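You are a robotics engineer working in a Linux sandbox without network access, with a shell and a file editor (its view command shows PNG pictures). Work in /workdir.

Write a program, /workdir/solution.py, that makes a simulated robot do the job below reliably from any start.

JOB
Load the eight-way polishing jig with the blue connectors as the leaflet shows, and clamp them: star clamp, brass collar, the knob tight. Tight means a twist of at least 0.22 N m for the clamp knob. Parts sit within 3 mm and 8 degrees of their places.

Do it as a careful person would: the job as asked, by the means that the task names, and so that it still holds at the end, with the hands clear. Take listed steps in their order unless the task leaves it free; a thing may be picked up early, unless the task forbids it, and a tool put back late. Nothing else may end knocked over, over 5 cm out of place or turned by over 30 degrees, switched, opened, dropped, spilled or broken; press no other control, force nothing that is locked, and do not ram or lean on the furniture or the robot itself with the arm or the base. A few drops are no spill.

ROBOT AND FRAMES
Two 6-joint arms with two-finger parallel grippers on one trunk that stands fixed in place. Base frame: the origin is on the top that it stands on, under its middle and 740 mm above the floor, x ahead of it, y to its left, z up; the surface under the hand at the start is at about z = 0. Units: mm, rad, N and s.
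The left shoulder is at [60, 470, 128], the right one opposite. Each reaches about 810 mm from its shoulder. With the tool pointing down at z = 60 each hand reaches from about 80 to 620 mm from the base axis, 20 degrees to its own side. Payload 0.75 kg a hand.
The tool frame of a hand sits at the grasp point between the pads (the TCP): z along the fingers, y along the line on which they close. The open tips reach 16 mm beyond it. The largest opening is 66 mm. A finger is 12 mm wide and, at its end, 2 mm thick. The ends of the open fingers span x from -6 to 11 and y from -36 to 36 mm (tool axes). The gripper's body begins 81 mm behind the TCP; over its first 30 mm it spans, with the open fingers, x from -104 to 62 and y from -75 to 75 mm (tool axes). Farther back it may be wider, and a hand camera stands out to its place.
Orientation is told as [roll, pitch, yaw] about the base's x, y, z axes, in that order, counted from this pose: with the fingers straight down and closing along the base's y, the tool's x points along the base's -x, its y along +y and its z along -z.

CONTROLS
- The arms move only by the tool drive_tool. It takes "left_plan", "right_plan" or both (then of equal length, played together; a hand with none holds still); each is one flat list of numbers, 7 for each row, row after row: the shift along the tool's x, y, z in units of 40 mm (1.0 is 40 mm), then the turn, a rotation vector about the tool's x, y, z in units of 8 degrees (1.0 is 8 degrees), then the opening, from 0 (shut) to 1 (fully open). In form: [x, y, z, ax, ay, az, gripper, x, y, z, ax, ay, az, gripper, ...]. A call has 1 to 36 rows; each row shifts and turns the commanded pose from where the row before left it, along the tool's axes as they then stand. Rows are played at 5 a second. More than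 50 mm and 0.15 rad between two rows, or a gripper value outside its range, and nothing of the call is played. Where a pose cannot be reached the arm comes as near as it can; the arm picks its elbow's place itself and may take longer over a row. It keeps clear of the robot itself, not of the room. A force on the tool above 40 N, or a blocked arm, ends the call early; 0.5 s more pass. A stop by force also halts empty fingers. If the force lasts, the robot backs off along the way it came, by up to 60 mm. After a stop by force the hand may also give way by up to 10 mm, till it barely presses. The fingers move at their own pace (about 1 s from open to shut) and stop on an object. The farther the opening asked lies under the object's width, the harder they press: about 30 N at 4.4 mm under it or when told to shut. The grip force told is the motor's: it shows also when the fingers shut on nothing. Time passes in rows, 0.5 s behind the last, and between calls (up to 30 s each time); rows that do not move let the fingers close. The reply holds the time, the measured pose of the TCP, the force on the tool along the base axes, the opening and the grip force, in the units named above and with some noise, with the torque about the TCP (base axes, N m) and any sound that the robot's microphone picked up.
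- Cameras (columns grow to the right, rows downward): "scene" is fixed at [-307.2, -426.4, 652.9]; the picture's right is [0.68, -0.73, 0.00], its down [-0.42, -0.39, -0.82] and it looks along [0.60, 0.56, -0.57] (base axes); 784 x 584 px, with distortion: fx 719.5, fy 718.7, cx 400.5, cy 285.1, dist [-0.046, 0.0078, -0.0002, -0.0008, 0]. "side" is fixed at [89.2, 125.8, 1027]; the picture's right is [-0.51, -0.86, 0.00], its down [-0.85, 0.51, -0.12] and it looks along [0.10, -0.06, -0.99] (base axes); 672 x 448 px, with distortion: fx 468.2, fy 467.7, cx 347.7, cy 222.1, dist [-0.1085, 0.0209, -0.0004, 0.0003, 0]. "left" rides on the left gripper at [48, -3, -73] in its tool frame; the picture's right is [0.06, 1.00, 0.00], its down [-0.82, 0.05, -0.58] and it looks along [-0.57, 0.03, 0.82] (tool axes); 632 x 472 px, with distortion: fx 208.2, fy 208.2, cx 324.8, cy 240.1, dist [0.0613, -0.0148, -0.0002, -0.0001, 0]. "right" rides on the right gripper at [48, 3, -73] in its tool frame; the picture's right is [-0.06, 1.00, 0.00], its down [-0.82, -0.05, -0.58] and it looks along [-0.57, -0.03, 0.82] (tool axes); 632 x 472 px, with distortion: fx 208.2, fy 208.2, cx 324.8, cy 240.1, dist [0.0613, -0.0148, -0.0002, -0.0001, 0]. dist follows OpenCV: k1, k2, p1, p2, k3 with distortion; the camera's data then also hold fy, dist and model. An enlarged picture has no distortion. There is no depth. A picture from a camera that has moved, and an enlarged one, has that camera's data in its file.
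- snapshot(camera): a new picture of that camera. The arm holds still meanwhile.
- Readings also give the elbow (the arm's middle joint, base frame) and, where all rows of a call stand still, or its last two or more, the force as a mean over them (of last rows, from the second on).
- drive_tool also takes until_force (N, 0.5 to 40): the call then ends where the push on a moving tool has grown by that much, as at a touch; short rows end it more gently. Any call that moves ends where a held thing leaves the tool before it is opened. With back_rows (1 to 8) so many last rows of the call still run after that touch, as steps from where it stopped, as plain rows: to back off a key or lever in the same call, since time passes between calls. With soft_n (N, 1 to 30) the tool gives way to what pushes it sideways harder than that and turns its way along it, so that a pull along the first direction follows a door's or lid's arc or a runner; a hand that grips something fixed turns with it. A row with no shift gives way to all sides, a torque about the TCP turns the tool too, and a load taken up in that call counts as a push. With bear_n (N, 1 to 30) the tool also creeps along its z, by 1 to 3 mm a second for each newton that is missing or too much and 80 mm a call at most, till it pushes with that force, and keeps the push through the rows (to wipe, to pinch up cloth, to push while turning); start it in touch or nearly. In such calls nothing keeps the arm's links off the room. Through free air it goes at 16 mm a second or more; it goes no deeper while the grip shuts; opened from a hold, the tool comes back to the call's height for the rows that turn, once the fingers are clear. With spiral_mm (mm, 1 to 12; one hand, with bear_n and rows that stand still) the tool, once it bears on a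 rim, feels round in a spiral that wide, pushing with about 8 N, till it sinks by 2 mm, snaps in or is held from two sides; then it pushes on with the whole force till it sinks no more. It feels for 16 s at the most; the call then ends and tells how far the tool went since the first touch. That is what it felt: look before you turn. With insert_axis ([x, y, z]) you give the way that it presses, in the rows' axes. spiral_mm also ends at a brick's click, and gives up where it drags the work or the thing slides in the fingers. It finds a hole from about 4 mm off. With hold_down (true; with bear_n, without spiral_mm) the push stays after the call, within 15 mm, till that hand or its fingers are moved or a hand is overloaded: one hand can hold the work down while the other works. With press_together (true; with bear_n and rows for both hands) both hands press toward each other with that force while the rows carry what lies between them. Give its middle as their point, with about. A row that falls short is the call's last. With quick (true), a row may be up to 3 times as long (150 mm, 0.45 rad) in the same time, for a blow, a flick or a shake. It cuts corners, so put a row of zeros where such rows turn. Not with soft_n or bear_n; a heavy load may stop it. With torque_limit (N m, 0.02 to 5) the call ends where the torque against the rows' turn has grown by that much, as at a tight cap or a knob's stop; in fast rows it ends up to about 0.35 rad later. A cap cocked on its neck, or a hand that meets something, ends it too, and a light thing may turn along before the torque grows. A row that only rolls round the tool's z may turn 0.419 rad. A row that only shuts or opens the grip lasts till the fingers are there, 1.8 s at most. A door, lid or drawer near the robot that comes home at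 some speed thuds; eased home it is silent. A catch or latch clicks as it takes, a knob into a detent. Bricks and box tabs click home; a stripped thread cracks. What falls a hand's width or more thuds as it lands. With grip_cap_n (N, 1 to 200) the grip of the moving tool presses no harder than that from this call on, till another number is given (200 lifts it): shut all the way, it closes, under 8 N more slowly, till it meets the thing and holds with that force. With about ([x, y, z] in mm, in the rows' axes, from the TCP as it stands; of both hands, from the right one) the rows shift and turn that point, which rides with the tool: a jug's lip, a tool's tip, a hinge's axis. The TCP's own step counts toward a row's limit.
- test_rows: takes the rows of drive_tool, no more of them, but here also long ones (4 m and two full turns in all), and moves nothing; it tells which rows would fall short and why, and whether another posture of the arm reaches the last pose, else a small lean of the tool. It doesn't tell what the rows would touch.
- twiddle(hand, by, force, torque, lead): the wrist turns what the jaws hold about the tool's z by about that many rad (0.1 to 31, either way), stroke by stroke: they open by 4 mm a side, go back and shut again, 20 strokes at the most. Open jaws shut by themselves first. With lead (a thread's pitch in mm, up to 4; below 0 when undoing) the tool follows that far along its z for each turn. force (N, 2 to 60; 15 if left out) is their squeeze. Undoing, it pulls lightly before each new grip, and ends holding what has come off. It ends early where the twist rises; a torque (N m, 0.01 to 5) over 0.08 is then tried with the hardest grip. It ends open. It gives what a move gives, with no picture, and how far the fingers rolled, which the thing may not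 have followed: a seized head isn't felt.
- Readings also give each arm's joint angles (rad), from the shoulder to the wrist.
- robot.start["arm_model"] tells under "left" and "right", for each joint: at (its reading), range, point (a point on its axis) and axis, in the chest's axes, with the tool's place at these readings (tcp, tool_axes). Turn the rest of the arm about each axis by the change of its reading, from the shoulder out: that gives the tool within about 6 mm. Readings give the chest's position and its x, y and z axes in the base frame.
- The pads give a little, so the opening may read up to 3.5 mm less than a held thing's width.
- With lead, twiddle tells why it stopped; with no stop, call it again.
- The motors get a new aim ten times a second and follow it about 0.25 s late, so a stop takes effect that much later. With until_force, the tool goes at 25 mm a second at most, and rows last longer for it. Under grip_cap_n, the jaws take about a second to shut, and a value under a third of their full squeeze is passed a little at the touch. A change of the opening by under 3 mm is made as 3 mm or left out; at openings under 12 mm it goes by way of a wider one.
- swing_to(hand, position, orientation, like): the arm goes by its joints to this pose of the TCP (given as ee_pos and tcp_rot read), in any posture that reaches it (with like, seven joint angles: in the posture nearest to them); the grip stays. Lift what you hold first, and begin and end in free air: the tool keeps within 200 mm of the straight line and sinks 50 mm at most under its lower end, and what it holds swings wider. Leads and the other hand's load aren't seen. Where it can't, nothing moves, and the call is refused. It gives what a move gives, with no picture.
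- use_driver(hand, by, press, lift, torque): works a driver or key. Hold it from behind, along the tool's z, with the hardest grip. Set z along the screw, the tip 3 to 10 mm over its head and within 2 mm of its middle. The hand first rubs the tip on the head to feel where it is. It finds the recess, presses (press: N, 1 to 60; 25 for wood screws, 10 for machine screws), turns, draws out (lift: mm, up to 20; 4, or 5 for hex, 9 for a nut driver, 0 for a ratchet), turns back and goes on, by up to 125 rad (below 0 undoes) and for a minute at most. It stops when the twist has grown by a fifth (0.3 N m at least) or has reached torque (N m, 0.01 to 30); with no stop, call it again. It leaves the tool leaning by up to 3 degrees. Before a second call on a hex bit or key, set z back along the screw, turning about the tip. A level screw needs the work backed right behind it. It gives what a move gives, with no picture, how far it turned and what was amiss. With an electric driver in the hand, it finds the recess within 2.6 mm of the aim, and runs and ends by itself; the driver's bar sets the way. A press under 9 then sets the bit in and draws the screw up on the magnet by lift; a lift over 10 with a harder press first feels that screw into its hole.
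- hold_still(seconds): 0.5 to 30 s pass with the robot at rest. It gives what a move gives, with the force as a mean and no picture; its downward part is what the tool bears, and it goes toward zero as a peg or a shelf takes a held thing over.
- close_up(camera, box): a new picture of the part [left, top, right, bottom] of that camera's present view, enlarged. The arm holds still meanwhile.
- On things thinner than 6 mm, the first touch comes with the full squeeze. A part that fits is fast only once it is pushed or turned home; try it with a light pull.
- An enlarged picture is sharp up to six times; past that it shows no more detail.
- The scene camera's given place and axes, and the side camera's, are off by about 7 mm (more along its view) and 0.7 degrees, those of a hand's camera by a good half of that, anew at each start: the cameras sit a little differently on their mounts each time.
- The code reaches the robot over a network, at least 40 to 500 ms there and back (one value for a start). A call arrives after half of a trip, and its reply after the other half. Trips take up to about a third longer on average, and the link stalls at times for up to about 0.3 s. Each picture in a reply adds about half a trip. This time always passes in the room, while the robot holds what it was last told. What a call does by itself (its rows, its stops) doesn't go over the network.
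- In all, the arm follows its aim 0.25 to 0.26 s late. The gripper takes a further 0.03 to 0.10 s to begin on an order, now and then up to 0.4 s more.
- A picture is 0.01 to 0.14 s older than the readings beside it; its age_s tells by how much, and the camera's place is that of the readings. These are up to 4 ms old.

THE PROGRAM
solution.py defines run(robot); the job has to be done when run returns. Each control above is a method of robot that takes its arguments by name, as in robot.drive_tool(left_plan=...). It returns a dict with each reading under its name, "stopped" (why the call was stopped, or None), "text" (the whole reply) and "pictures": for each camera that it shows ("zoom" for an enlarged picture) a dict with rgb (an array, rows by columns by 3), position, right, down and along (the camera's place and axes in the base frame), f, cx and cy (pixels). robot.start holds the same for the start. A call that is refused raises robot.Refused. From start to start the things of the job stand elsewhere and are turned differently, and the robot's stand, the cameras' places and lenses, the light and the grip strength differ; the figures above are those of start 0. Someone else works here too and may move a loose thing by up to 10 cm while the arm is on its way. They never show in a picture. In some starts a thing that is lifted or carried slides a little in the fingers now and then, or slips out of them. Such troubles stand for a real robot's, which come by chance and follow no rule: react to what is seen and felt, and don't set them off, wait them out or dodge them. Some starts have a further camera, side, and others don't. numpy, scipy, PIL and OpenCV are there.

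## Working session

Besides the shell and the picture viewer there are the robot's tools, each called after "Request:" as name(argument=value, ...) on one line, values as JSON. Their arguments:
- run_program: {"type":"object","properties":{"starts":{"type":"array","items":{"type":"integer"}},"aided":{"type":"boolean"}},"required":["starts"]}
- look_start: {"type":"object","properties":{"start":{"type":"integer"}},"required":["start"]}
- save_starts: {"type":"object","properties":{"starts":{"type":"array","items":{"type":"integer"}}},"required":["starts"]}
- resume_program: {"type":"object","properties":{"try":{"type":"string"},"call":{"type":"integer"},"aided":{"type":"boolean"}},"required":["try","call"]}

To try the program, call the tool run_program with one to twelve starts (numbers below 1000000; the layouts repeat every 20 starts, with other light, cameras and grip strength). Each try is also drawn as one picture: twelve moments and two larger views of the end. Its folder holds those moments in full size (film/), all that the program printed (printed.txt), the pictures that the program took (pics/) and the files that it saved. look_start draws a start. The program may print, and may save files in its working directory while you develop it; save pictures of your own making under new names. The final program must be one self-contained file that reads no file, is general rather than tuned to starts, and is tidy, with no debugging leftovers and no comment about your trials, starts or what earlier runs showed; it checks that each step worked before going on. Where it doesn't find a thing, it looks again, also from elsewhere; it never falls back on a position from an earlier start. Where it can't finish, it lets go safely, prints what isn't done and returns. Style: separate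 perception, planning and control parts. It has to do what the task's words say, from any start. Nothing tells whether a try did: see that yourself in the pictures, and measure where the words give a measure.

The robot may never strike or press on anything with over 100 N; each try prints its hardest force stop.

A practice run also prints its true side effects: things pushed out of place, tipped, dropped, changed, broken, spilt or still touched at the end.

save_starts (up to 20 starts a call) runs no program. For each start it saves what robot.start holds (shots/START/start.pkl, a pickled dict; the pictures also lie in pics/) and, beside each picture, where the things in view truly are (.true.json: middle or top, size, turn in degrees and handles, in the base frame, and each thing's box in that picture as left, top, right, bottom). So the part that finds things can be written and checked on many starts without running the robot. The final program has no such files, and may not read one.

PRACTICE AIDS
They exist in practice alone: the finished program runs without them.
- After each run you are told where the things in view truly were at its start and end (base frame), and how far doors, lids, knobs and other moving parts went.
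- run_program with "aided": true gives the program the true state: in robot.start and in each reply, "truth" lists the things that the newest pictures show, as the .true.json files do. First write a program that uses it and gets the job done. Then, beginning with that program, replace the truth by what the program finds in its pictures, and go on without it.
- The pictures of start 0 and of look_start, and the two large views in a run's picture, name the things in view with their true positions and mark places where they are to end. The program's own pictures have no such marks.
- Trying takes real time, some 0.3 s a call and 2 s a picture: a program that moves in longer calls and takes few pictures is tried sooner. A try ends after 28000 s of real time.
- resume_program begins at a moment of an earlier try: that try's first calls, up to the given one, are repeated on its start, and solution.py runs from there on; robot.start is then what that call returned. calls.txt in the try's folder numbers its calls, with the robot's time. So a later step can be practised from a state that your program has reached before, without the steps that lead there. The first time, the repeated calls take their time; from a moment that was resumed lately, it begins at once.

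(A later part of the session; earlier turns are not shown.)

```bash
cd /workdir && cat src/32_fit.py src/34_top.py src/36_eye.py
```

```text
class Outline:
    """Points along the visible outline of a model, as a camera would see it at the pose T (model to camera).

    `screens` lists other (solids, pose, margin) that may hide it."""

    def __init__(self, view, solids, T, screens=(), spacing=4.0):
        eye = inverse(T)[:3, 3]
        ends = [solid.outline(eye) if solid.tone else np.zeros((0, 2, 3)) for solid in solids]
        owner = np.repeat(np.arange(len(solids)), [len(e) for e in ends])
        ends = np.concatenate(ends)
        depth = np.maximum(apply(T, ends.mean(1))[:, 2], 20)
        along = ends[:, 1] - ends[:, 0]
        sight = ends.mean(1) - eye
        seen_length = np.linalg.norm(np.cross(along, sight), axis=1) / np.linalg.norm(sight, axis=1)
        counts = np.minimum(seen_length * view.focal[0] / depth / spacing + 0.7, 150).astype(int)
        edge = np.repeat(np.arange(len(ends)), counts)
        share = (np.arange(len(edge)) - np.repeat(np.cumsum(counts) - counts, counts) + 0.5) / counts[edge]
        points = ends[edge, 0] + along[edge] * share[:, None]
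        in_camera = apply(T, points)
        keep = (in_camera[:, 2] > 15) & view.inside(view.project(in_camera), 5)
        points, edge = points[keep], edge[keep]
        owner = owner[edge]
        outward = np.cross(along[edge], points - eye)
        outward *= np.sign(((points - np.array([solid.middle for solid in solids])[owner]) * outward).sum(1))[:, None]
        outward /= np.linalg.norm(outward, axis=1, keepdims=True) + 1e-12
        beside = eye + 3 * (points - eye + outward * (2 * depth[edge] / view.focal[0])[:, None])
        bodies = np.array([str(solid.body) for solid in solids])[owner]
        keep = np.ones(len(points), bool)
        for k, solid in enumerate(solids):
            keep &= ~(solid.hides(eye, points, -0.05) & (owner != k))
            if solid.body:
                keep &= ~(solid.hides(eye, beside) & (owner != k) & (bodies == solid.body))
        for others, other_pose, margin in screens:
            into = inverse(other_pose) @ T
            for solid in others:
                keep &= ~solid.hides(apply(into, eye), apply(into, points), margin)
        self.view, self.points, self.owner = view, points[keep], owner[keep]
        self.tones = np.array([str(solid.tone) for solid in solids])[self.owner]
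        self.weights = np.array([solid.weight for solid in solids])[self.owner]
        self.pixels = view.project(apply(T, self.points))
        tangent = view.project(apply(T, self.points + 0.01 * along[edge[keep]])) - self.pixels
        normal = np.c_[-tangent[:, 1], tangent[:, 0]] / (np.linalg.norm(tangent, axis=1, keepdims=True) + 1e-12)
        away = view.project(apply(T, self.points + 0.1 * outward[keep])) - self.pixels
        self.normals = normal * np.sign((away * normal).sum(1))[:, None]

    def find_edges(self, T, reach):
        """The nearest clear edge across each point, within reach (pixels): its pixels and its strength (0 to 1)."""
        pixels = self.view.project(apply(T, self.points))
        found, strength = pixels.copy(), np.zeros(len(pixels))
        steps = np.arange(-np.ceil(reach) - 1.5, np.ceil(reach) + 1.6, 0.5)
        offsets = steps[2:-2]
        for tone in set(self.tones):
            chosen = self.tones == tone
            normals = self.normals[chosen]
            lines = pixels[chosen, None] + steps[None, :, None] * normals[:, None]
            tangent = normals[:, None, ::-1] * [-1, 1]
            profile = sum(sample(self.view.channel(tone), lines + k * tangent) for k in (-1.3, 0, 1.3)) / 3
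            fall = (profile[:, :-4] - profile[:, 4:]) / 2
            inner = fall[:, 1:-1]
            peaks = np.where((inner >= fall[:, :-2]) & (inner >= fall[:, 2:]) & (inner > 0), inner, 0)
            best = np.argmax(np.sqrt(peaks) * np.exp(-0.7 * (offsets[1:-1] / reach) ** 2), 1)
            row = np.arange(len(best))
            a, b, c = fall[row, best], fall[row, best + 1], fall[row, best + 2]
            shift = np.clip(0.5 * (a - c) / np.minimum(a - 2 * b + c, -1e-6), -1, 1)
            found[chosen] += (offsets[best + 1] + 0.5 * shift)[:, None] * normals
            strength[chosen] = np.clip((peaks[row, best] - 2.0) / 5.0, 0, 1)
        return found, strength

    def best_shift(self, reach):
        """The shift of the whole outline in the picture (pixels) at which it meets most edges."""
        step = max(1.0, reach / 22)
        grid = np.arange(-reach, reach + 0.1, step)
        shifts = np.stack(np.meshgrid(grid, grid), -1).reshape(-1, 2)
        score = np.zeros(len(shifts))
        thinned = np.arange(len(self.points)) % (1 + len(self.points) // 300) == 0
        for tone in set(self.tones[thinned]):
            chosen = thinned & (self.tones == tone)
            image = cv2.GaussianBlur(self.view.channel(tone), (0, 0), 1.2 * step)
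            slope = np.dstack([cv2.Sobel(image, cv2.CV_32F, 1, 0), cv2.Sobel(image, cv2.CV_32F, 0, 1)]) * step / 8
            fall = -(sample(slope, self.pixels[chosen, None] + shifts[None]) * self.normals[chosen, None]).sum(-1)
            score += np.clip(fall, -1.5, 5).sum(0)
        return shifts[np.argmax(score)]


class Fit:
    """A model's pose in the camera; `support` is the share of its outline that lies on edges, `count` the number
    of such points."""

    def __init__(self, T, support=0.0, count=0, covariance=None):
        self.T, self.support, self.count, self.covariance = T, support, count, covariance


def fit_outline(view, solids, guess, doubt, reaches, screens=(), start=None, swell=0.0):
    """Moves the model from the guess until its outline lies on the edges of the view.

    doubt is the guess's covariance in the model's frame; reaches are the search widths (rad), round by round;
    swell is by how many pixels the whole outline may show too wide or too narrow."""
    scale = np.linalg.cholesky(doubt)
    x = np.zeros(7)
    if start is not None:
        x[:6] = np.linalg.solve(scale, six_of(inverse(guess) @ start))

    def placed(x):
        return guess @ nudge(scale @ x[:6])

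    for reach in reaches:
        outline = Outline(view, solids, placed(x), screens)
        if len(outline.points) < 12:
            return Fit(guess)
        width = max(reach * view.focal[0], 2.0)
        edges, strength = outline.find_edges(placed(x), width)
        noise = max(width / 5, 0.3 + view.focal[0] / 3000)

        def misses(x):
            pixels = view.project(apply(placed(x), outline.points))
            return (((pixels - edges) * outline.normals).sum(1) + swell * x[6]) / noise

        miss = misses(x)
        J = np.column_stack([(misses(x + 1e-3 * unit) - miss) / 1e-3 for unit in np.eye(7)])
        for _ in range(8):
            trust = 0.3 * strength * outline.weights / (1 + miss ** 2 / 2) ** 2
            H = (J.T * trust) @ J + np.eye(7)
            x = x - np.linalg.solve(H, (J.T * trust) @ miss + x)
            miss = misses(x)
    on_edge = (np.abs(miss) < 2) & (strength > 0.2)
    return Fit(placed(x), on_edge.mean(), int(on_edge.sum()), scale @ np.linalg.inv(H)[:6, :6] @ scale.T)


def swing_onto(view, solids, guess, reach, screens=()):
    """The guess, swung about the camera by up to reach (rad) to where its outline meets most edges."""
    outline = Outline(view, solids, guess, screens)
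    if len(outline.points) < 8:
        return guess
    middle = outline.pixels.mean(0)
    before, after = view.rays([middle, middle + outline.best_shift(reach * view.focal[0])])
    return pose(rotation=turn(np.cross(before, after) / norm(before) / norm(after))) @ guess


CELL = 2.0
GRID_X, GRID_Y = np.arange(-60, 640, CELL), np.arange(-540, 620, CELL)
GRID = np.stack(np.meshgrid(GRID_X, GRID_Y, indexing="ij"), -1)


def cell_of(points):
    cells = np.round((np.asarray(points)[..., :2] - GRID[0, 0]) / CELL).astype(int)
    return tuple(np.moveaxis(np.clip(cells, 0, np.array(GRID.shape[:2]) - 1), -1, 0))


def ramp(values, low, high):
    return np.clip((values - low) / (high - low), 0, 1).astype(np.float32)


def stencil(outline, yaw, margin, size):
    """The cells of a square patch that lie within a margin of a turned outline."""
    patch = np.zeros((2 * size + 1, 2 * size + 1), np.uint8)
    corners = (outline @ about_z(yaw)[:2, :2].T / CELL + size)[:, ::-1]
    cv2.fillConvexPoly(patch, np.round(corners * 16).astype(np.int32), 1, shift=4)
    return (cv2.distanceTransform(1 - patch, cv2.DIST_L2, 5) * CELL <= margin).astype(np.float32)


class TopView:
    """The part of a picture above the fingers, laid flat on the table.

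    `layers` tells for each cell, from 0 to 1, whether it is bare table, dark, red and so on."""

    def __init__(self, view, camera, last_row):
        self.view, self.camera = view, camera
        points = apply(inverse(camera), np.c_[GRID.reshape(-1, 2), np.full(GRID.size // 2, 5.0)])
        pixels = view.project(points)
        seen = view.inside(pixels) & (pixels[:, 1] < last_row) & (np.abs(points[:, :2]).max(1) < 1.6 * points[:, 2])
        self.seen = seen.reshape(GRID.shape[:2])
        colours = sample(cv2.GaussianBlur(view.rgb, (0, 0), 0.8), pixels.reshape(GRID.shape))
        r, g, b = np.moveaxis(np.log(colours + 15), -1, 0)
        shades = np.dstack([(r + g + b) / 3, r - g, b - g])
        light, red, blue = np.moveaxis(shades - self.table_shade(shades), -1, 0)
        tint = np.hypot(cv2.blur(red, (3, 3)), cv2.blur(blue, (3, 3)) / 1.5)
        bare = ramp(tint, 0.05, 0.025) * ramp(light, -0.45, -0.3) * ramp(light, 0.2, 0.12)
        layers = {"bare": bare, "filled": 1 - bare,
                  "dark": ramp(light, -0.25, -0.5) * ramp(tint, 0.35, 0.2),
                  "light": ramp(red + blue / 2 + light / 2, 0.04, 0.12) * ramp(tint, 0.3, 0.2),
                  "red": ramp(red, 0.12, 0.25) * ramp(blue / np.maximum(red, 0.01), -1.0, -0.6),
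                  "brass": ramp(red - blue, 0.12, 0.28) * ramp(blue / np.maximum(red, 0.01), -0.5, -0.9),
                  "blue": ramp(blue - red, 0.25, 0.5) * ramp(blue, 0.0, 0.12)}
        self.layers = {name: layer * self.seen for name, layer in layers.items()}

    def table_shade(self, shades):
        """The colour that the bare table has at each cell: the commonest one, varying smoothly."""
        place = (GRID - self.camera[:2, 3]) / (self.camera[2, 3] + 100)
        u, v = np.moveaxis(place / np.sqrt(1 + (place ** 2).sum(-1, keepdims=True)), -1, 0)
        terms = np.dstack([np.ones_like(u), u, v, u * u, u * v, v * v])
        chosen = np.nonzero(self.seen & (GRID[..., 0] < 480))
        if len(chosen[0]) < 50:
            return np.zeros(3)
        thin = slice(None, None, 1 + len(chosen[0]) // 3000)
        known, values = terms[chosen][thin], shades[chosen][thin]
        spread = np.array([0.15, 0.02, 0.03])
        trials = values[::10]
        likeness = np.exp(-(((values[None] - trials[:, None]) / spread) ** 2).sum(-1) / 2).sum(1)
        model = np.zeros((6, 3))
        model[0] = trials[np.argmax(likeness * (trials[:, 0] > np.log(60)))]
        for _ in range(6):
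            weight = np.exp(-(((values - known @ model) / spread) ** 2).sum(1) / 2)
            stiffness = np.diag([1e-6] + [0.001 * len(known)] * 5)
            model = np.linalg.solve((known.T * weight) @ known + stiffness, (known.T * weight) @ values)
        return (terms @ model).astype(np.float32)

    def spots(self, kind, count=2):
        """The places (score, pose) that look most like a thing of this kind with bare table around it."""
        layer, outline, size = kind.layer, kind.outline, int((kind.radius + 26) / CELL)
        yaws = np.arange(0, kind.period, 10 * DEG) if len(outline) == 4 else [0.0]
        seen, scores = self.seen.astype(np.float32), []
        for yaw in yaws:
            inner, ring = stencil(outline, yaw, 0, size), stencil(outline, yaw, 24, size) - stencil(outline, yaw, 10, size)

            def mean(image, kernel):
                return cv2.filter2D(image, -1, kernel / kernel.sum(), borderType=cv2.BORDER_CONSTANT)

            around = mean(self.layers["bare"], ring) / np.maximum(mean(seen, ring), 0.6)
            scores.append(mean(self.layers[layer], inner) * around)
        score, found = np.max(scores, 0), []
        for _ in range(count):
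            cell = np.unravel_index(np.argmax(score), score.shape)
            found.append((float(score[cell]), flat_pose(*GRID[cell], 0, yaws[np.argmax([s[cell] for s in scores])])))
            score = score * (np.linalg.norm(GRID - GRID[cell], axis=-1) > size * CELL)
        return found


REACHES = [0.03, 0.02, 0.01, 0.007]
FINGER_BOX, HELD_BOX = [195, 130, 455, 325], [190, 110, 450, 305]


class Shot:
    """A picture from a hand's camera, with what the arm read at that moment."""

    def __init__(self, eye, picture):
        self.eye, self.view, self.held = eye, View(picture), eye.held
        self.joints, self.width = eye.arm.joints, eye.arm.width

    @property
    def camera(self):
        return self.eye.calibration.tool(self.eye.hand, self.joints) @ self.eye.mount

    def screens(self):
        """What is in the way of the view: the fingers and what they hold."""
        tool = inverse(self.eye.mount)
        screens = [(finger_shape(self.width), tool, 1.0)]
        return screens + ([(self.held.kind.shape, tool @ self.held.T, 1.5)] if self.held else [])

    def top_view(self):
        tips = [[FINGER_MIDDLE + 5, side * self.width / 2, FINGER_TIP] for side in (-1, 1)]
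        return TopView(self.view, self.camera, self.view.project(apply(inverse(self.eye.mount), tips))[:, 1].min() - 4)

    def identify(self, kind, guess, any_yaw=True, swing=0.006, slack=8.0):
        """Fits a thing that stands on the table near the guess; the fit's pose is in the base frame."""
        camera, screens, fits = self.camera, self.screens(), []
        round_one = any_yaw and kind.period and len(kind.outline) > 4
        for yaw in np.arange(0, kind.period - 0.01, 15 * DEG) if round_one else [0.0]:
            T = inverse(camera) @ guess @ flat_pose(0, 0, 0, yaw)
            doubt = doubt_of([slack, slack, 1.2], [0.004, 0.004, 0.15]) + doubt_of(0.3, swing, inverse(T))
            for shape in kind.looks:
                start = swing_onto(self.view, shape, T, max(0.04, 1.5 * slack / norm(T[:3, 3])), screens)
                fits.append(fit_outline(self.view, shape, T, doubt, REACHES, screens, start))
        best = max(fits, key=lambda fit: fit.count)
        best.T = camera @ best.T
        return best

    def sight(self, name, kind, others=(), reach=0.04):
        """Fits a fixed thing and lets the calibration learn from it. Returns its pose as seen, or None."""
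        eye = self.eye
        expected, doubt, _ = eye.calibration.expect(eye.hand, self.joints, name)
        guess = inverse(eye.mount) @ expected
        screens = self.screens() + [(others, guess, 1.0)]
        fit = max((fit_outline(self.view, shape, guess, 2 * doubt, REACHES, screens,
                               swing_onto(self.view, shape, guess, reach, screens)) for shape in kind.looks),
                  key=lambda fit: fit.count)
        trace("sight", name, fit.support, fit.count, (inverse(guess) @ fit.T)[:3, 3])
        if fit.support < 0.45 or fit.count < 50:
            return None
        eye.calibration.correct(eye.hand, self.joints, name, eye.mount @ fit.T, 4 * fit.covariance)
        return self.camera @ fit.T

    def content(self, place):
        """What stands in the holder at this place: "blue", "other" or None."""
        points = [[x, y, z] for x in (-2, 0, 2) for y in (-2, 0, 2) for z in (16, 20, 24, 28)]
        r, g, b = sample(self.view.rgb, self.view.project(apply(inverse(self.camera) @ place, points))[None])[0].T + 15
        if np.mean((b > 1.35 * r) & (b > 0.95 * g)) > 0.4:
            return "blue"
        return "other" if np.mean(g > 1.3 * r) > 0.4 else None

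    def confirm(self, kind, place, doubt, others=()):
        """Fits a part at the place where it should be; the fit's pose is relative to that place."""
        guess = inverse(self.camera) @ place
        fit = fit_outline(self.view, kind.shape, guess, doubt, [0.02, 0.012, 0.008, 0.005],
                          self.screens() + [(others, guess, 0.5)])
        fit.T = inverse(guess) @ fit.T
        return fit


class Held:
    """A part between the fingers, with its pose in the tool's frame."""

    def __init__(self, kind, T):
        self.kind, self.T = kind, T


class Eye:
    """The camera on one hand. `mount` is its true pose in the tool's frame, `held` what the fingers hold."""

    def __init__(self, arm):
        self.arm, self.robot, self.hand, self.calibration = arm, arm.robot, arm.hand, arm.calibration
        self.mount, self.mount_support, self.held = None, 0.0, None

    def shoot(self, box=None):
        if box is None:
            return Shot(self, self.robot.snapshot(camera=self.hand)["pictures"][self.hand])
        return Shot(self, self.robot.close_up(camera=self.hand, box=box)["pictures"]["zoom"])

    def find_mount(self):
        """Finds how the camera sits on the hand from the outline of the open fingers."""
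        view, fingers = self.shoot(FINGER_BOX).view, finger_shape(self.arm.width)
        told = inverse(self.arm.told_tool) @ view.told
        fits = [fit_outline(view, fingers, inverse(told), doubt_of([3, 3, 5], 0.005, told), [0.02, 0.012, 0.008, 0.005],
                            start=swing_onto(view, fingers, pose([0, 0, depth]) @ inverse(told), 0.13))
                for depth in (-9, -4.5, 0, 4.5, 9)]
        best = max(fits, key=lambda fit: fit.count)
        if self.mount is None or best.support > self.mount_support:
            self.mount, self.mount_support = inverse(best.T), best.support

    def see_held(self):
        """Looks how the part sits in the fingers now. True if it is seen there."""
        kind, view, tool = self.held.kind, self.shoot(HELD_BOX).view, inverse(self.mount)
        fingers, guess = [(finger_shape(self.arm.width), tool, 0.2)], tool @ self.held.T
        pinch = inverse(self.held.T) @ pose([FINGER_MIDDLE, 0, FINGER_TIP - 2])
        reaches = [0.03, 0.02, 0.012, 0.008, 0.005]
        near = fit_outline(view, kind.shape, guess, doubt_of([1, 1, 0.4], [0.03, 0.04, 0.03], pinch), reaches, fingers)
        wide = doubt_of([3, 0.7, 3], [0.02, 0.15, 0.05], pinch)
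        slid = max((fit_outline(view, kind.shape, guess, wide, reaches, fingers,
                                swing_onto(view, kind.shape, guess @ pinch @ nudge(np.array([0, 0, down, 0, tilt, 0]))
                                           @ inverse(pinch), 0.06, fingers))
                    for down, tilt in ((0, 0), (4, 0), (0, 0.2), (0, -0.2))), key=lambda fit: fit.count)
        change = six_of(inverse(near.T @ pinch) @ slid.T @ pinch)
        moved = norm(change[:3]) > 2.8 or norm(change[3:]) > 0.07
        best = slid if moved and slid.count > 1.15 * near.count else near
        trace("held", kind.name, near.support, near.count, slid.support, slid.count, six_of(inverse(guess) @ near.T), six_of(inverse(guess) @ slid.T))
        if best.support < 0.4:
            return False
        self.held = Held(kind, self.mount @ best.T)
        return True
```

```bash
cd /workdir && cat src/50_kin.py src/52_calib.py src/54_plan.py
```

```text
# ======================================================================================
# Planning: the arms' geometry
# ======================================================================================

class Kinematics:
    """One arm's joints (the six that turn) and the pose of its tool in the base frame."""

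    def __init__(self, model, chest):
        self.used = [i for i, axis in enumerate(model["axis"]) if norm(axis) > 0.5]
        self.at = np.array(model["at"])[self.used]
        self.limits = np.array(model["range"])[self.used]
        self.points = apply(chest, np.array(model["point"])[self.used])
        axes = np.array(model["axis"])[self.used] @ chest[:3, :3].T
        self.axes = axes / np.linalg.norm(axes, axis=1, keepdims=True)
        tool = Rotation.from_matrix(np.array(model["tool_axes"]).T).as_matrix()
        self.tool = chest @ pose(model["tcp"], tool)
        self.shoulder = self.points[1]
        self.wrist = apply(inverse(self.tool), self.points[4])
        self.clockwise = np.sign(self.axes[5] @ self.tool[:3, 2])
        self.length = norm(self.points[2] - self.points[1]) + norm(self.points[4] - self.points[2])

    def chain(self, q):
        """The tool's pose, and each joint's point and axis."""
        T, points, axes = np.eye(4), [], []
        for point, axis, angle in zip(self.points, self.axes, q - self.at):
            points.append(apply(T, point))
            axes.append(T[:3, :3] @ axis)
            R = turn(axis * angle)
            T = T @ pose(point - R @ point, R)
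        return T @ self.tool, np.array(points), np.array(axes)

    def forward(self, q):
        return self.chain(q)[0]

    def jacobian(self, q):
        T, points, axes = self.chain(q)
        return np.c_[np.cross(axes, T[:3, 3] - points), axes].T

    def solve(self, target, q):
        q = np.array(q, float)
        weights = np.array([1, 1, 1, 200, 200, 200.0])
        for _ in range(60):
            T = self.forward(q)
            miss = np.r_[target[:3, 3] - T[:3, 3], turn_of(target[:3, :3] @ T[:3, :3].T)] * weights
            if norm(miss) < 1e-3:
                return q
            J = self.jacobian(q) * weights[:, None]
            step = np.linalg.solve(J.T @ J + np.eye(6), J.T @ miss)
            q += step * min(1, 0.3 / np.abs(step).max())
        return None

    def stretch(self, target):
        """How far the arm is stretched with its tool at this pose; 1 is all the way."""
        return norm(apply(target, self.wrist) - self.shoulder) / self.length

    def within_reach(self, target, stretch=0.97):
        """The pose, drawn toward the shoulder on its level as far as is needed to reach it."""
        span = apply(target, self.wrist) - self.shoulder
        share = np.sqrt(max((stretch * self.length) ** 2 - span[2] ** 2, 0)) / norm(span[:2])
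        return target if share >= 1 else pose([*(span[:2] * (share - 1)), 0]) @ target

    def posture(self, target):
        """The joint angles for a pose, with the elbow up and the wrist not flipped; None if it is out of reach."""
        if self.stretch(target) > 0.995:
            return None
        span = apply(target, self.wrist) - self.shoulder
        upper, fore = self.points[2] - self.shoulder, self.points[4] - self.points[2]
        bend = np.arccos((span @ span - upper @ upper - fore @ fore) / (2 * norm(upper) * norm(fore)))
        q = self.at.copy()
        q[0] += angle_about(self.axes[0], upper + fore, span)
        q[2] += bend - angle_about(self.axes[2], upper, fore)
        _, points, axes = self.chain(q)
        q[1] += angle_about(axes[1], points[4] - self.shoulder, span)
        _, points, axes = self.chain(q)
        q[3] += angle_about(axes[3], axes[4], np.cross(points[4] - points[2], target[:3, 2]))
        for joint, column in ((4, 2), (5, 0)):
            T, _, axes = self.chain(q)
            q[joint] += angle_about(axes[joint], T[:3, column], target[:3, column])
        return wrap(q)

    def room(self, q):
        """How far the joints are from their stops and the wrist from being straight or flipped."""
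        return min((q - self.limits[:, 0]).min(), (self.limits[:, 1] - q).min(), q[4] - 0.2, 1.6 - abs(q[3]))

    def line(self, start, end, step):
        """Joint angles, a row apart, that take the tool along a straight line."""
        a, b = self.forward(start)[:3, 3], self.forward(end)[:3, 3]
        change = end - start
        angle = np.abs(change[[0, 3, 5]]).sum() + abs(change[[1, 2, 4]].sum())
        count = int(np.ceil(max(norm(b - a) / step, angle / 0.13, 1)))
        path = []
        for share in np.arange(1, count + 1) / count:
            q = start + change * share
            straight = self.solve(pose(a + (b - a) * share, self.forward(q)[:3, :3]), q)
            path.append(q if straight is None else straight)
        return path


class Calibration:
    """A Kalman filter for how far the arms truly stand from their readings, and for the places of the fixed things.

    An arm's error is an offset of each joint, a sag of shoulder and elbow with their reach, and an offset of the tool."""

    ARM_DOUBT = np.array([0.008, 0.012, 0.012, 0.03, 0.03, 0.05, 0.006, 0.006, 1, 1, 1, 0.006, 0.006, 0.006])

    def __init__(self, arms):
        self.arms = arms
        self.state, self.covariance, self.part = np.zeros(0), np.zeros((0, 0)), {}
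        for hand in arms:
            self.add(hand, np.zeros(len(self.ARM_DOUBT)), self.ARM_DOUBT)

    def add(self, name, values, doubts):
        self.part[name] = slice(len(self.state), len(self.state) + len(values))
        self.state = np.r_[self.state, values]
        self.covariance = block_diag(self.covariance, np.diag(np.square(doubts)))

    def add_thing(self, name, place):
        self.add(name, [place[0, 3], place[1, 3], yaw_of(place)], [30, 30, 0.15])

    def place(self, name, state=None):
        x, y, yaw = (self.state if state is None else state)[self.part[name]]
        return flat_pose(x, y, 0, yaw)

    def tool(self, hand, q, state=None):
        """The tool's true pose at these joint readings."""
        error = (self.state if state is None else state)[self.part[hand]]
        joints = self.arms[hand].chain(q)[1]
        sag = error[6:8] * np.linalg.norm(joints[4, :2] - joints[1:3, :2], axis=1) / 400
        return self.arms[hand].forward(q + error[:6] + np.r_[0, sag, 0, 0, 0]) @ nudge(error[8:])

    def joints(self, hand, target, q):
        """The joint readings, near q, at which the tool truly stands at the target; None if there are none."""
        for _ in range(3):
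            q = self.arms[hand].solve(target @ inverse(self.tool(hand, q)) @ self.arms[hand].forward(q), q)
            if q is None:
                break
        return q

    def expect(self, hand, q, name):
        """A fixed thing's pose in the tool's frame, its covariance and its derivative by the state."""
        def seen(state):
            return inverse(self.tool(hand, q, state)) @ self.place(name, state)

        T = seen(self.state)
        J = np.zeros((6, len(self.state)))
        for i in np.r_[self.part[hand], self.part[name]]:
            J[:, i] = six_of(inverse(T) @ seen(self.state + 1e-5 * np.eye(len(self.state))[i])) / 1e-5
        return T, J @ self.covariance @ J.T + doubt_of(0.5, 0.003, inverse(T)), J

    def correct(self, hand, q, name, measured, doubt):
        """Takes in a sighting: the thing's pose in the tool's frame. Returns how unexpected it was (sigmas)."""
        T, expected_doubt, J = self.expect(hand, q, name)
        miss, weight = six_of(inverse(T) @ measured), np.linalg.inv(expected_doubt + doubt)
        gain = self.covariance @ J.T @ weight
        self.state = self.state + gain @ miss
        self.covariance = self.covariance - gain @ J @ self.covariance
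        self.covariance = (self.covariance + self.covariance.T) / 2
        return np.sqrt(miss @ weight @ miss / 6)


# ======================================================================================
# Planning: what is where on the bench, which hand takes what, and how
# ======================================================================================

LEAFLET_ORDER = (4, 5, 6, 7, 0, 1, 2, 3)
SEATS = {STAR: 46.0, COLLAR: 80.0, KNOB: 92.0}
CRUISE = 130.0
STROKE = 300 * DEG
LEANS = (0.0, 12 * DEG, 24 * DEG)
UNREACHABLE = 1e4
TRUNK = [Solid(drum(52, 0, 100)), Solid(drum(24, 100, 900))]


def up(height):
    return pose([0, 0, height])


def hand_points(opening, fingers=True):
    """Points on the underside of the gripper, in the tool's frame."""
    body = [[x, y, -81] for x in np.linspace(-104, 62, 11) for y in np.linspace(-75, 75, 10)]
    camera = [[66, y, -60] for y in (-21, 0, 21)]
    edges = np.concatenate([solid.ends for solid in finger_shape(opening)])
    along = [edges[:, 0] + (edges[:, 1] - edges[:, 0]) * share for share in (0, 0.33, 0.67, 1)]
    points = np.vstack([body, camera] + along)
    return points if fingers else points[points[:, 2] < -40]


class Holder:
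    """A socket of the jig or a slot of a rack. `content` is "blue", "other" or None."""

    def __init__(self, fixture, T):
        self.fixture, self.T, self.content = fixture, T, None


class Bench:
    """What is known of the things on the table. `loose` tells where the loose parts are, `missing` where those
    that have to be looked for were last seen, `stacked` which are on the post."""

    def __init__(self, calibration):
        self.calibration = calibration
        self.fixtures, self.holders, self.stacked = {}, [], []
        self.loose, self.missing = {}, {}
        self.unknown = np.zeros(GRID.shape[:2], np.float32)

    def add_fixture(self, name, kind, place, holders):
        self.calibration.add_thing(name, place)
        self.fixtures[name] = kind
        self.holders += [Holder(name, T) for T in holders]

    @property
    def sockets(self):
        """The jig's sockets in the order in which the leaflet fills them."""
        return [self.holders[index] for index in LEAFLET_ORDER]

    @property
    def slots(self):
        return [holder for holder in self.holders if holder.fixture != "jig"]

    def place(self, holder):
        return self.calibration.place(holder.fixture) @ holder.T

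    def load(self, fixture, but=None):
        """The parts that a fixture carries, in its frame."""
        solids = [solid for holder in self.holders if holder.fixture == fixture and holder.content and holder is not but
                  for solid in connector_shape(holder.T)]
        if fixture == "jig":
            solids += [Solid(apply(up(SEATS[kind]), solid.corners)) for kind in self.stacked for solid in kind.shape]
        return solids

    def things(self, but=None):
        things = [(kind.shape + self.load(name), self.calibration.place(name)) for name, kind in self.fixtures.items()]
        return things + [(kind.shape, place) for kind, place in self.loose.items() if kind is not but]

    @staticmethod
    def relief(things, margin):
        heights = np.zeros(GRID.shape[:2], np.float32)
        bodies = [apply(place, solid.corners) for solids, place in things for solid in solids]
        for corners in sorted(bodies, key=lambda corners: corners[:, 2].max()):
            outline = cv2.convexHull(np.stack(cell_of(corners)[::-1], 1).astype(np.int32))
            cv2.fillConvexPoly(heights, outline, float(corners[:, 2].max()))
        size = 2 * int(margin / CELL) + 1
        return cv2.dilate(heights, cv2.getStructuringElement(cv2.MORPH_ELLIPSE, (size, size)))

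    def note_unknown(self, top_views):
        """Whatever is neither bare table nor a known thing is taken to rise steeply from its edge."""
        bare = (np.max([top.layers["bare"] for top in top_views], 0) > 0.5) | (self.relief(self.things(), 14) > 0)
        bare = cv2.morphologyEx(bare.astype(np.uint8), cv2.MORPH_CLOSE, np.ones((7, 7), np.uint8))
        depth = cv2.distanceTransform(1 - bare, cv2.DIST_L2, 5) * CELL
        self.unknown = np.where(depth > 0, np.minimum(2.7 * depth + 20, 300), 0).astype(np.float32)

    def obstacles(self, but=None):
        return Obstacles(np.maximum(self.unknown, self.relief(self.things(but) + [(TRUNK, np.eye(4))], 0)))


class Obstacles:
    """How high things stand over the table."""

    def __init__(self, heights):
        self.heights = heights
        self.grown = [cv2.dilate(heights, cv2.getStructuringElement(cv2.MORPH_ELLIPSE, (size, size))) for size in (7, 21)]

    def intrusion(self, points):
        """How deep the points come into the safety margins of things (mm; the wide margin counts a tenth)."""
        depths = [np.where(heights > 0, heights + 6, 0) - points[:, 2] for heights in
                  (grown[cell_of(points)] for grown in self.grown)]
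        return max(depths[0].max(), 0) + 0.1 * max(depths[1].max(), 0)


def strain(kinematics, target):
    """A cost for working with the tool at this pose, which grows toward the limits of the arm."""
    stretch = kinematics.stretch(target)
    q = kinematics.posture(target) if stretch < 0.955 else None
    if q is None or kinematics.room(q) < 0.12:
        return UNREACHABLE
    return 150 * max(stretch - 0.88, 0) + 10 * max(0.35 - kinematics.room(q), 0) + 0.3 * abs(q[5])


def holder_grip(bench, obstacles, hand, holder, grip):
    """The better way round to stand a connector in a holder with the tool at `grip` on it: (cost, its pose in the
    fixture). The camera had best be on the jig's outer side and on the robot's side of a rack."""
    options, points = [], hand_points(CONNECTOR.width, fingers=False)
    for flip in (0.0, np.pi):
        T = holder.T @ flat_pose(0, 0, 0, flip)
        place = bench.calibration.place(holder.fixture) @ T
        awkward = 12 * (flip != 0) if holder.fixture == "jig" else 3 * (place[0, 0] > 0)
        cost = strain(bench.calibration.arms[hand], place @ grip) + obstacles.intrusion(apply(place @ grip, points))
        options.append((cost + awkward, T))
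    return min(options, key=lambda option: option[0])


def plan_connector(bench):
    """The next move that brings a blue connector to the next empty socket: (hand, lean, from, to), or None.

    All that are left are shared out at once, so that none is left where no hand can bring it in; one that no hand
    takes all the way is first moved to a slot nearer to the other hand."""
    obstacles = bench.obstacles()
    ways = [(hand, lean) for hand in bench.calibration.arms for lean in LEANS]
    sources = [slot for slot in bench.slots if slot.content == "blue"]
    targets = [socket for socket in bench.sockets if not socket.content]
    spare = [slot for slot in bench.slots if not slot.content]
    if not sources:
        return None
    costs = {holder: np.array([holder_grip(bench, obstacles, hand, holder, grip_pose(CONNECTOR.grip, 0, lean))[0] + 3 * lean
                               for hand, lean in ways]) for holder in sources + targets + spare}

    def move(source, target):
        total = costs[source] + costs[target]
        return total.min() + 0.002 * norm((bench.place(source) - bench.place(target))[:2, 3]), ways[np.argmin(total)]

    table = np.array([[min(move(source, target)[0], 1000 - 50 * turn_number) for source in sources]
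                      for turn_number, target in enumerate(targets)])
    table = table[:len(sources)]
    source, target = sources[linear_sum_assignment(table)[1][0]], targets[0]
    if move(source, target)[0] >= UNREACHABLE:
        relays = [(move(source, slot)[0] + move(slot, target)[0], k) for k, slot in enumerate(spare)]
        if min(relays, default=[UNREACHABLE])[0] >= UNREACHABLE:
            return None
        target = spare[min(relays)[1]]
    return (*move(source, target)[1], source, target)


def table_grip(bench, obstacles, hand, kind, place, opening):
    """The best grip from above on a part that stands at this place: (cost, the tool's pose on the part)."""
    points, step = hand_points(opening), {KNOB: 30 * DEG, CONNECTOR: np.pi}.get(kind, 15 * DEG)
    grips = [grip_pose(kind.grip, facing, 0, 0.5 if kind is KNOB else FINGER_MIDDLE) for facing in np.arange(0, 6.28, step)]
    costs = [strain(bench.calibration.arms[hand], place @ grip) + obstacles.intrusion(apply(place @ grip, points))
             for grip in grips]
    return min(costs), grips[int(np.argmin(costs))]


def free_spots(bench, obstacles, hands, kind, near):
    """Places on the table, the handiest first, where a part can stand free and these hands reach it."""
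    room = cv2.distanceTransform((obstacles.heights == 0).astype(np.uint8), cv2.DIST_L2, 5) * CELL
    spots = []
    for x, y in GRID[::8, ::8][room[::8, ::8] > kind.radius + 22]:
        tool = flat_pose(x, y) @ grip_pose(kind.grip)
        stretches = [bench.calibration.arms[hand].stretch(tool) for hand in hands]
        if 0.4 < min(stretches) and max(stretches) < 0.94:
            cost = 300 * max(max(stretches) - 0.86, 0) + 0.3 * max(kind.radius + 60 - room[cell_of([x, y])], 0)
            spots.append((cost + 0.02 * norm([x, y] - near[:2, 3]), x, y))
    return [flat_pose(x, y) for _, x, y in sorted(spots)[:12]]
```

```bash
cd /workdir && cat src/60_arm.py src/62_hand.py
```

```text
# ======================================================================================
# Control: one arm
# ======================================================================================

class Setback(Exception):
    """A step did not work out; it may be tried anew."""


class Arm:
    """Moves one arm. Poses are true ones; `aim` holds the joint angles that the motors were last told to take.

    The joints stick, so an exact pose is always approached from the same side, with the slack taken up."""

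    RUN_UP = np.array([0.008, -0.04, -0.03, 0.012, 0.03, 0.012])

    def __init__(self, robot, hand, calibration):
        self.robot, self.hand, self.calibration = robot, hand, calibration
        self.kinematics = calibration.arms[hand]
        self.reply = robot.start
        self.aim, self.opening = self.joints, self.width
        self.lag = np.zeros(6)

    def reading(self, name):
        return np.array(self.reply[f"{self.hand}_{name}"], float)

    @property
    def joints(self):
        return self.reading("joint angles")[self.kinematics.used]

    @property
    def width(self):
        return float(self.reading("gripper_width"))

    @property
    def tool(self):
        return self.calibration.tool(self.hand, self.joints)

    @property
    def told_tool(self):
        return pose(self.reading("ee_pos"), Rotation.from_euler("xyz", self.reading("tcp_rot")).as_matrix() @ DOWN)

    def drive(self, rows, **options):
        """Plays rows of (shift, turn); True if they were played to their end."""
        scale = np.repeat([40, 8 * DEG], 3)
        plan = [float(x) for row in rows for x in (*(row / scale), np.clip(self.opening / FULL_OPENING, 0, 1))]
        self.reply = self.robot.drive_tool(**{f"{self.hand}_plan": plan}, **options)
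        if self.reply["stopped"]:
            self.aim = self.joints
        return not self.reply["stopped"]

    def follow(self, path):
        rows = [self.aim]
        for q in path:
            step = six_of(inverse(self.kinematics.forward(rows[-1])) @ self.kinematics.forward(q))
            rows += list(np.linspace(rows[-1], q, 2 + int(max(norm(step[:3]) / 45, norm(step[3:]) / 0.14)))[1:])
        path = rows[1:]
        for first in range(0, len(path), 36):
            poses = [self.kinematics.forward(q) for q in [self.aim] + path[first:first + 36]]
            self.aim = path[first:first + 36][-1].copy()
            if not self.drive([six_of(inverse(a) @ b) for a, b in zip(poses, poses[1:])]):
                raise Setback(f"the {self.hand} arm was {self.reply['stopped']}")

    def solve(self, target, near):
        joints = None if near is None else self.calibration.joints(self.hand, target, near)
        if joints is None:
            raise Setback(f"the {self.hand} arm does not reach {target[:3, 3].round()}")
        return joints

    def aim_for(self, target):
        """The aim that takes the tool from where it is to a pose nearby."""
        return self.aim + self.solve(target, self.joints) - self.joints

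    def run_up(self, aim):
        return [aim + self.RUN_UP * share for share in (1, 1, 0.6, 0.3, 0.1, 0, 0)]

    def travel(self, *waypoints, exact=False):
        """Goes through free air along straight lines."""
        path = [self.aim]
        for number, target in enumerate(waypoints, 1):
            target = self.kinematics.within_reach(target)
            goal = self.solve(target, self.kinematics.posture(target))
            if exact and number == len(waypoints):
                path += self.kinematics.line(path[-1], goal + self.lag + self.RUN_UP, 35)[:-1]
                path += self.run_up(goal + self.lag)
            elif np.abs(goal - path[-1]).max() > 0.01:
                path += self.kinematics.line(path[-1], goal, 35) + [goal]
        self.follow(path[1:] + path[-1:] * (0 if exact else 1))

    def settle(self, target, share=1.0):
        """Corrects the aim by a share of the way to a pose nearby, and comes down to it anew."""
        self.follow(self.run_up(self.aim + share * (self.aim_for(target) - self.aim)))
        self.lag = np.clip(self.aim - self.joints, -0.03, 0.03)

    def lower(self, target, step=4):
        """After an exact move: goes straight on down."""
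        aim = self.aim_for(target)
        self.follow(self.kinematics.line(self.aim, aim, step) + [aim] * 2)

    def lead(self, rising):
        """How far the aim has to be ahead of the joints to carry the arm (rising = 0) or to raise it (rising = 1)."""
        reach = norm((self.tool[:3, 3] - self.kinematics.shoulder)[:2]) / 1000
        return np.array([0, -0.040 * reach, -0.006, 0, 0, 0]) + rising * np.array([0, -0.033 * reach, -0.008, 0, 0.004, 0])

    def lift(self, height):
        lead = self.lead(1) + (self.aim - self.joints) * [1, 0, 0, 1, 0, 1]
        aim = self.solve(self.kinematics.within_reach(up(height) @ self.tool), self.joints) + lead
        self.follow([self.joints + lead] + self.kinematics.line(self.joints + lead, aim, 6) + [aim] * 2)

    def relax(self):
        """Tells the motors just to carry the arm where it is."""
        aim = self.joints + self.lead(0)
        tool = self.kinematics.forward(aim)
        self.reply = self.robot.swing_to(hand=self.hand, position=tool[:3, 3].tolist(),
                                         orientation=Rotation.from_matrix(tool[:3, :3] @ DOWN).as_euler("xyz").tolist(),
                                         like=self.reading("joint angles").tolist())
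        self.aim = aim

    def grip(self, opening):
        self.opening = opening
        self.follow([self.aim] * 3)

    def press(self, rows, force=4, **options):
        """Creeps straight down, for so many rows, till the tool bears on something with this force."""
        self.drive([np.zeros(6)] * rows, bear_n=force, insert_axis=(-self.tool[2, :3]).tolist(), **options)

    def roll(self, angle, step, rest=0, **options):
        """Turns the last joint alone, clockwise; True if nothing stopped it."""
        count = int(np.ceil(abs(angle) / step))
        self.aim = self.aim + np.r_[np.zeros(5), angle * self.kinematics.clockwise]
        return self.drive([np.r_[np.zeros(5), angle / count]] * count + [np.zeros(6)] * rest, **options)

    @property
    def twist(self):
        """The torque with which the wrist turns what it holds clockwise, its own friction included."""
        return float(-self.tool[:3, 2] @ self.reading("wrist_torque"))


# ======================================================================================
# Control: what one hand can do, guided by its camera
# ======================================================================================

class Hand:
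    def __init__(self, robot, name, bench):
        self.name, self.bench = name, bench
        self.arm = Arm(robot, name, bench.calibration)
        self.eye = Eye(self.arm)
        self.side = 1 if name == "left" else -1
        self.parked = False

    # ---------------------------------------------------------------- moving

    def at_cruise(self, tool):
        lowest = [[0, 0, FINGER_TIP]]
        if self.eye.held:
            lowest = np.vstack([lowest] + [apply(self.eye.held.T, solid.corners) for solid in self.eye.held.kind.shape])
        return up(max(CRUISE - apply(tool, lowest)[:, 2].min(), 0)) @ tool

    def go(self, target, exact=False):
        """Goes to a pose by way of a height at which nothing is in the way."""
        self.parked = False
        self.arm.travel(self.at_cruise(self.arm.tool), self.at_cruise(target), target, exact=exact)

    def park(self):
        if not self.parked:
            self.go(flat_pose(260, 480 * self.side) @ grip_pose(205, np.pi))
            self.parked = True

    def align(self, see, goal, tolerance):
        """Moves the tool to the pose `goal` in the frame that `see` finds, and returns that frame."""
        point = self.eye.held.T[:3, 3] if self.eye.held else [0, 0, FINGER_TIP]
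        for tries, allowed in enumerate((1, 1, 1, 1.2, 1.5, 2, 2.5), 1):
            frame = see()
            target, tool = frame @ goal, self.arm.tool
            miss = apply(target, point) - apply(tool, point)
            error = max(norm(miss[:2]) / tolerance, norm(turn_of(tool[:3, :3].T @ target[:3, :3])) / (1.3 * DEG), abs(miss[2]) / 6)
            trace("align", miss, turn_of(tool[:3, :3].T @ target[:3, :3]) / DEG)
            if error < allowed:
                return frame
            self.arm.settle(target, 1 / min(tries, 3))
        raise Setback(f"the {self.name} hand does not come to rest at its place")

    # ---------------------------------------------------------------- seeing

    def see_fixture(self, name, reach=0.04):
        for width in (reach, 0.15):
            frame = self.eye.shoot().sight(name, self.bench.fixtures[name], self.bench.load(name), width)
            if frame is not None:
                return frame
        raise Setback(f"the {name} is not seen")

    def see_loose(self, kind, any_yaw=False, slack=3.0):
        fit = self.eye.shoot().identify(kind, self.bench.loose[kind], any_yaw, slack=slack)
        trace("loose", kind.name, fit.support, fit.count, six_of(fit.T))
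        if fit.support < 0.42:
            self.bench.missing[kind] = self.bench.loose.pop(kind)
            raise Setback(f"the {kind.name} is no longer where it was")
        self.bench.loose[kind] = flat_pose(*fit.T[:3, 3], yaw_of(fit.T))
        return self.bench.loose[kind]

    def check_hold(self, look=True):
        held = self.eye.held
        if self.arm.width < held.kind.width - 5:
            self.eye.held = None
            self.bench.missing[held.kind] = self.arm.tool @ held.T
            raise Setback(f"the {held.kind.name} is not in the {self.name} hand")
        if look and not self.eye.see_held():
            raise Setback(f"the {held.kind.name} is not seen in the {self.name} hand")

    # ---------------------------------------------------------------- taking and letting go

    def close_on(self, kind, place):
        T = inverse(self.arm.tool) @ place
        T[1, 3] = 0
        self.arm.grip(0)
        self.eye.held = Held(kind, T)
        self.arm.lift(28)
        self.check_hold()

    def let_go(self, opening, rise):
        self.arm.relax()
        self.eye.held = None
        self.arm.grip(opening)
        trace("let go", self.arm.width, self.arm.tool[:3, 3])
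        self.arm.lift(rise)

    def take_connector(self, holder, lean):
        grip = grip_pose(CONNECTOR.grip, 0, lean)
        T = holder_grip(self.bench, self.bench.obstacles(), self.name, holder, grip)[1]

        def see():
            return self.see_fixture(holder.fixture) @ T

        self.arm.opening = 17
        self.go(self.bench.calibration.place(holder.fixture) @ T @ up(50) @ grip, exact=True)
        place = self.align(see, up(50) @ grip, 1.5)
        if self.eye.shoot().content(place) != "blue":
            holder.content = None
            raise Setback("a blue connector is no longer in its slot")
        self.arm.lower(place @ up(16) @ grip, 6)
        self.arm.lower(self.align(see, up(16) @ grip, 1.0) @ grip)
        place = see()
        holder.content = None
        self.close_on(CONNECTOR, place)

    def take_loose(self, kind):
        bench, opening = self.bench, kind.width + 20
        self.arm.opening = FULL_OPENING
        grip = table_grip(bench, bench.obstacles(kind), self.name, kind, bench.loose[kind], opening)[1]
        self.go(bench.loose[kind] @ up(100) @ grip)
        place = self.see_loose(kind, any_yaw=True, slack=8)
        grip = table_grip(bench, bench.obstacles(kind), self.name, kind, place, opening)[1]
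        hover = up(kind.height + 16 - kind.grip) @ grip
        self.arm.opening = opening
        self.arm.travel(place @ up(100) @ grip, place @ hover, exact=True)
        self.arm.lower(self.align(lambda: self.see_loose(kind), hover, 1.2) @ grip)
        place = self.see_loose(kind)
        del bench.loose[kind]
        self.close_on(kind, place)

    # ---------------------------------------------------------------- setting parts in

    def bring_over(self, see, expected, heights, tolerance):
        """Brings the held part, by way of these heights, exactly over the place that `see` finds."""
        self.go(expected @ up(heights[0]) @ inverse(self.eye.held.T), exact=True)
        self.check_hold()
        place = None
        for height in heights:
            goal = up(height) @ inverse(self.eye.held.T)
            if place is not None:
                self.arm.lower(place @ goal, 6)
            place = self.align(see, goal, tolerance if height == heights[-1] else 2.0)
        self.check_hold(look=False)

    def height_over(self, place):
        self.check_hold(look=False)
        offset = six_of(inverse(place) @ self.arm.tool @ self.eye.held.T)
        trace("foot", offset[:3], offset[3:] / DEG, self.arm.reading("force"))
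        return offset[2]

    def sink(self, see, height, tolerance):
        """Lets the held part down by about this height until it sits. Where it is caught, the hand presses a little
        harder, and then feels round."""
        remedies = [{"force": 8}, {"spiral_mm": 4}]
        stuck = False
        while height > tolerance:
            if not stuck:
                self.arm.press(int(np.clip(height / 2.6 + 6, 6, 30)))
            elif remedies:
                self.arm.press(4, **remedies.pop(0))
            else:
                raise Setback(f"the {self.eye.held.kind.name} sticks {height:.0f} mm over its place")
            before, height = height, self.height_over(see())
            stuck = before - height < 2

    def put_connector(self, holder):
        bench = self.bench
        T = holder_grip(bench, bench.obstacles(), self.name, holder, inverse(self.eye.held.T))[1]

        def see():
            return self.see_fixture(holder.fixture) @ T

        self.bring_over(see, bench.calibration.place(holder.fixture) @ T, (50, 14), 1.0)
        self.sink(see, 14, 3.5)
        holder.content = "blue"
        self.let_go(13, 45)
        if not self.stands_in(holder, self.see_fixture(holder.fixture)):
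            holder.content = None
            bench.missing[CONNECTOR] = bench.place(holder)
            raise Setback("a connector does not stand in its place")

    def stands_in(self, holder, frame):
        shot = self.eye.shoot([170, 50, 480, 282])
        others = [Solid(apply(inverse(holder.T), solid.corners))
                  for solid in self.bench.fixtures[holder.fixture].shape + self.bench.load(holder.fixture, holder)]
        fit = shot.confirm(CONNECTOR, frame @ holder.T, doubt_of([1, 1.2, 0.5], 0.02), others)
        trace("stands", fit.support, fit.count, fit.T[:3, 3], turn_of(fit.T[:3, :3]) / DEG, shot.content(frame @ holder.T))
        return fit.support > 0.35

    def put_on_table(self, hands):
        """Sets the held part down where these hands can reach it."""
        bench, held = self.bench, self.eye.held
        obstacles, opening = bench.obstacles(), held.kind.width + 14
        points, options = hand_points(opening), []
        for rank, spot in enumerate(free_spots(bench, obstacles, hands, held.kind, self.arm.tool)):
            retake = max(table_grip(bench, obstacles, hand, held.kind, spot, opening)[0] for hand in hands)
            for yaw in np.arange(0, 6.28, 30 * DEG):
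                place = spot @ flat_pose(0, 0, 0, yaw)
                tool = place @ inverse(held.T)
                cost = strain(self.arm.kinematics, tool) + obstacles.intrusion(apply(up(3) @ tool, points))
                options.append((cost + retake + 0.3 * rank, place))
        cost, place = min(options, key=lambda option: option[0], default=(UNREACHABLE, None))
        if cost >= UNREACHABLE:
            raise Setback(f"there is no free place for the {held.kind.name}")
        self.go(place @ up(14) @ inverse(held.T), exact=True)
        self.check_hold(look=False)
        self.arm.press(12)
        self.check_hold(look=False)
        place = self.arm.tool @ held.T
        self.let_go(opening, held.kind.height + 20)
        bench.loose[held.kind] = flat_pose(*place[:2, 3], 0, yaw_of(place))

    def over_post(self, joint):
        """Brings the held part over the post with the last joint near this angle; returns what finds its seat."""
        bench, held = self.bench, self.eye.held
        jig, step = bench.calibration.place("jig"), STAR.period if held.kind is STAR else 5 * DEG

        def awkwardness(yaw):
            q = self.arm.kinematics.posture(jig @ flat_pose(0, 0, POST_TOP, yaw) @ inverse(held.T))
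            return UNREACHABLE if q is None else abs(q[5] - joint)

        seat = flat_pose(0, 0, SEATS[held.kind], min(np.arange(0, 6.28, step), key=awkwardness))

        def see():
            return self.see_fixture("jig") @ seat

        self.bring_over(see, jig @ seat, (POST_TOP + 6 - SEATS[held.kind],), 0.9)
        return see

    def put_on_post(self):
        kind = self.eye.held.kind
        self.sink(self.over_post(0.0), POST_TOP + 6 - SEATS[kind], 3.5)
        self.let_go(kind.width + 15, POST_TOP + 20 - SEATS[kind])
        self.bench.stacked.append(kind)

    # ---------------------------------------------------------------- the knob

    def start_knob(self):
        """Sets the knob on the thread and gives it its first turn."""
        arm = self.arm
        see = self.over_post(-STROKE / 2 * arm.kinematics.clockwise)
        arm.press(10)
        self.height_over(see())
        arm.relax()
        arm.roll(STROKE, 0.12, torque_limit=0.2)
        self.height_over(see())
        arm.relax()
        self.bench.stacked.append(KNOB)

    def new_grip(self):
        """Lets go of the knob, turns back and takes it anew, centred on the post."""
        arm = self.arm
        arm.grip(KNOB.width + 13)
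        self.eye.held = None
        arm.roll(-STROKE / 2 - arm.aim[5] * arm.kinematics.clockwise, 0.4, 1)
        for _ in range(3):
            jig = self.see_fixture("jig")
            target = jig @ grip_pose(99, yaw_of(inverse(jig) @ arm.tool), 0, 0)
            miss = (target - arm.tool)[:3, 3]
            trace("regrip", miss, turn_of(arm.tool[:3, :3].T @ target[:3, :3]) / DEG)
            if norm(miss[:2]) < 1.5 and abs(miss[2]) < 3:
                break
            arm.settle(target)
        arm.grip(0)
        if abs(arm.width - KNOB.width) > 2.5:
            raise Setback("the knob is not on the post")

    def tighten_knob(self):
        """Turns the knob down, stroke by stroke, until it takes the twist; returns the twist reached."""
        arm, friction = self.arm, []
        for _ in range(12):
            self.new_grip()
            arm.roll(0.15, 0.15, 1)
            start = arm.twist
            if arm.roll(STROKE - 0.15, 0.18, torque_limit=0.15):
                friction.append(arm.twist)
                trace("stroke", start, friction[-1])
                continue
            free = np.median(friction) if friction else 0.1
            for _ in range(20):
                arm.roll(0.04, 0.04, 2)
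                twist = arm.twist - free
                trace("twist", twist, free, arm.joints[5])
                if twist > 0.3:
                    return twist
        raise Setback("the knob does not get tight")
```

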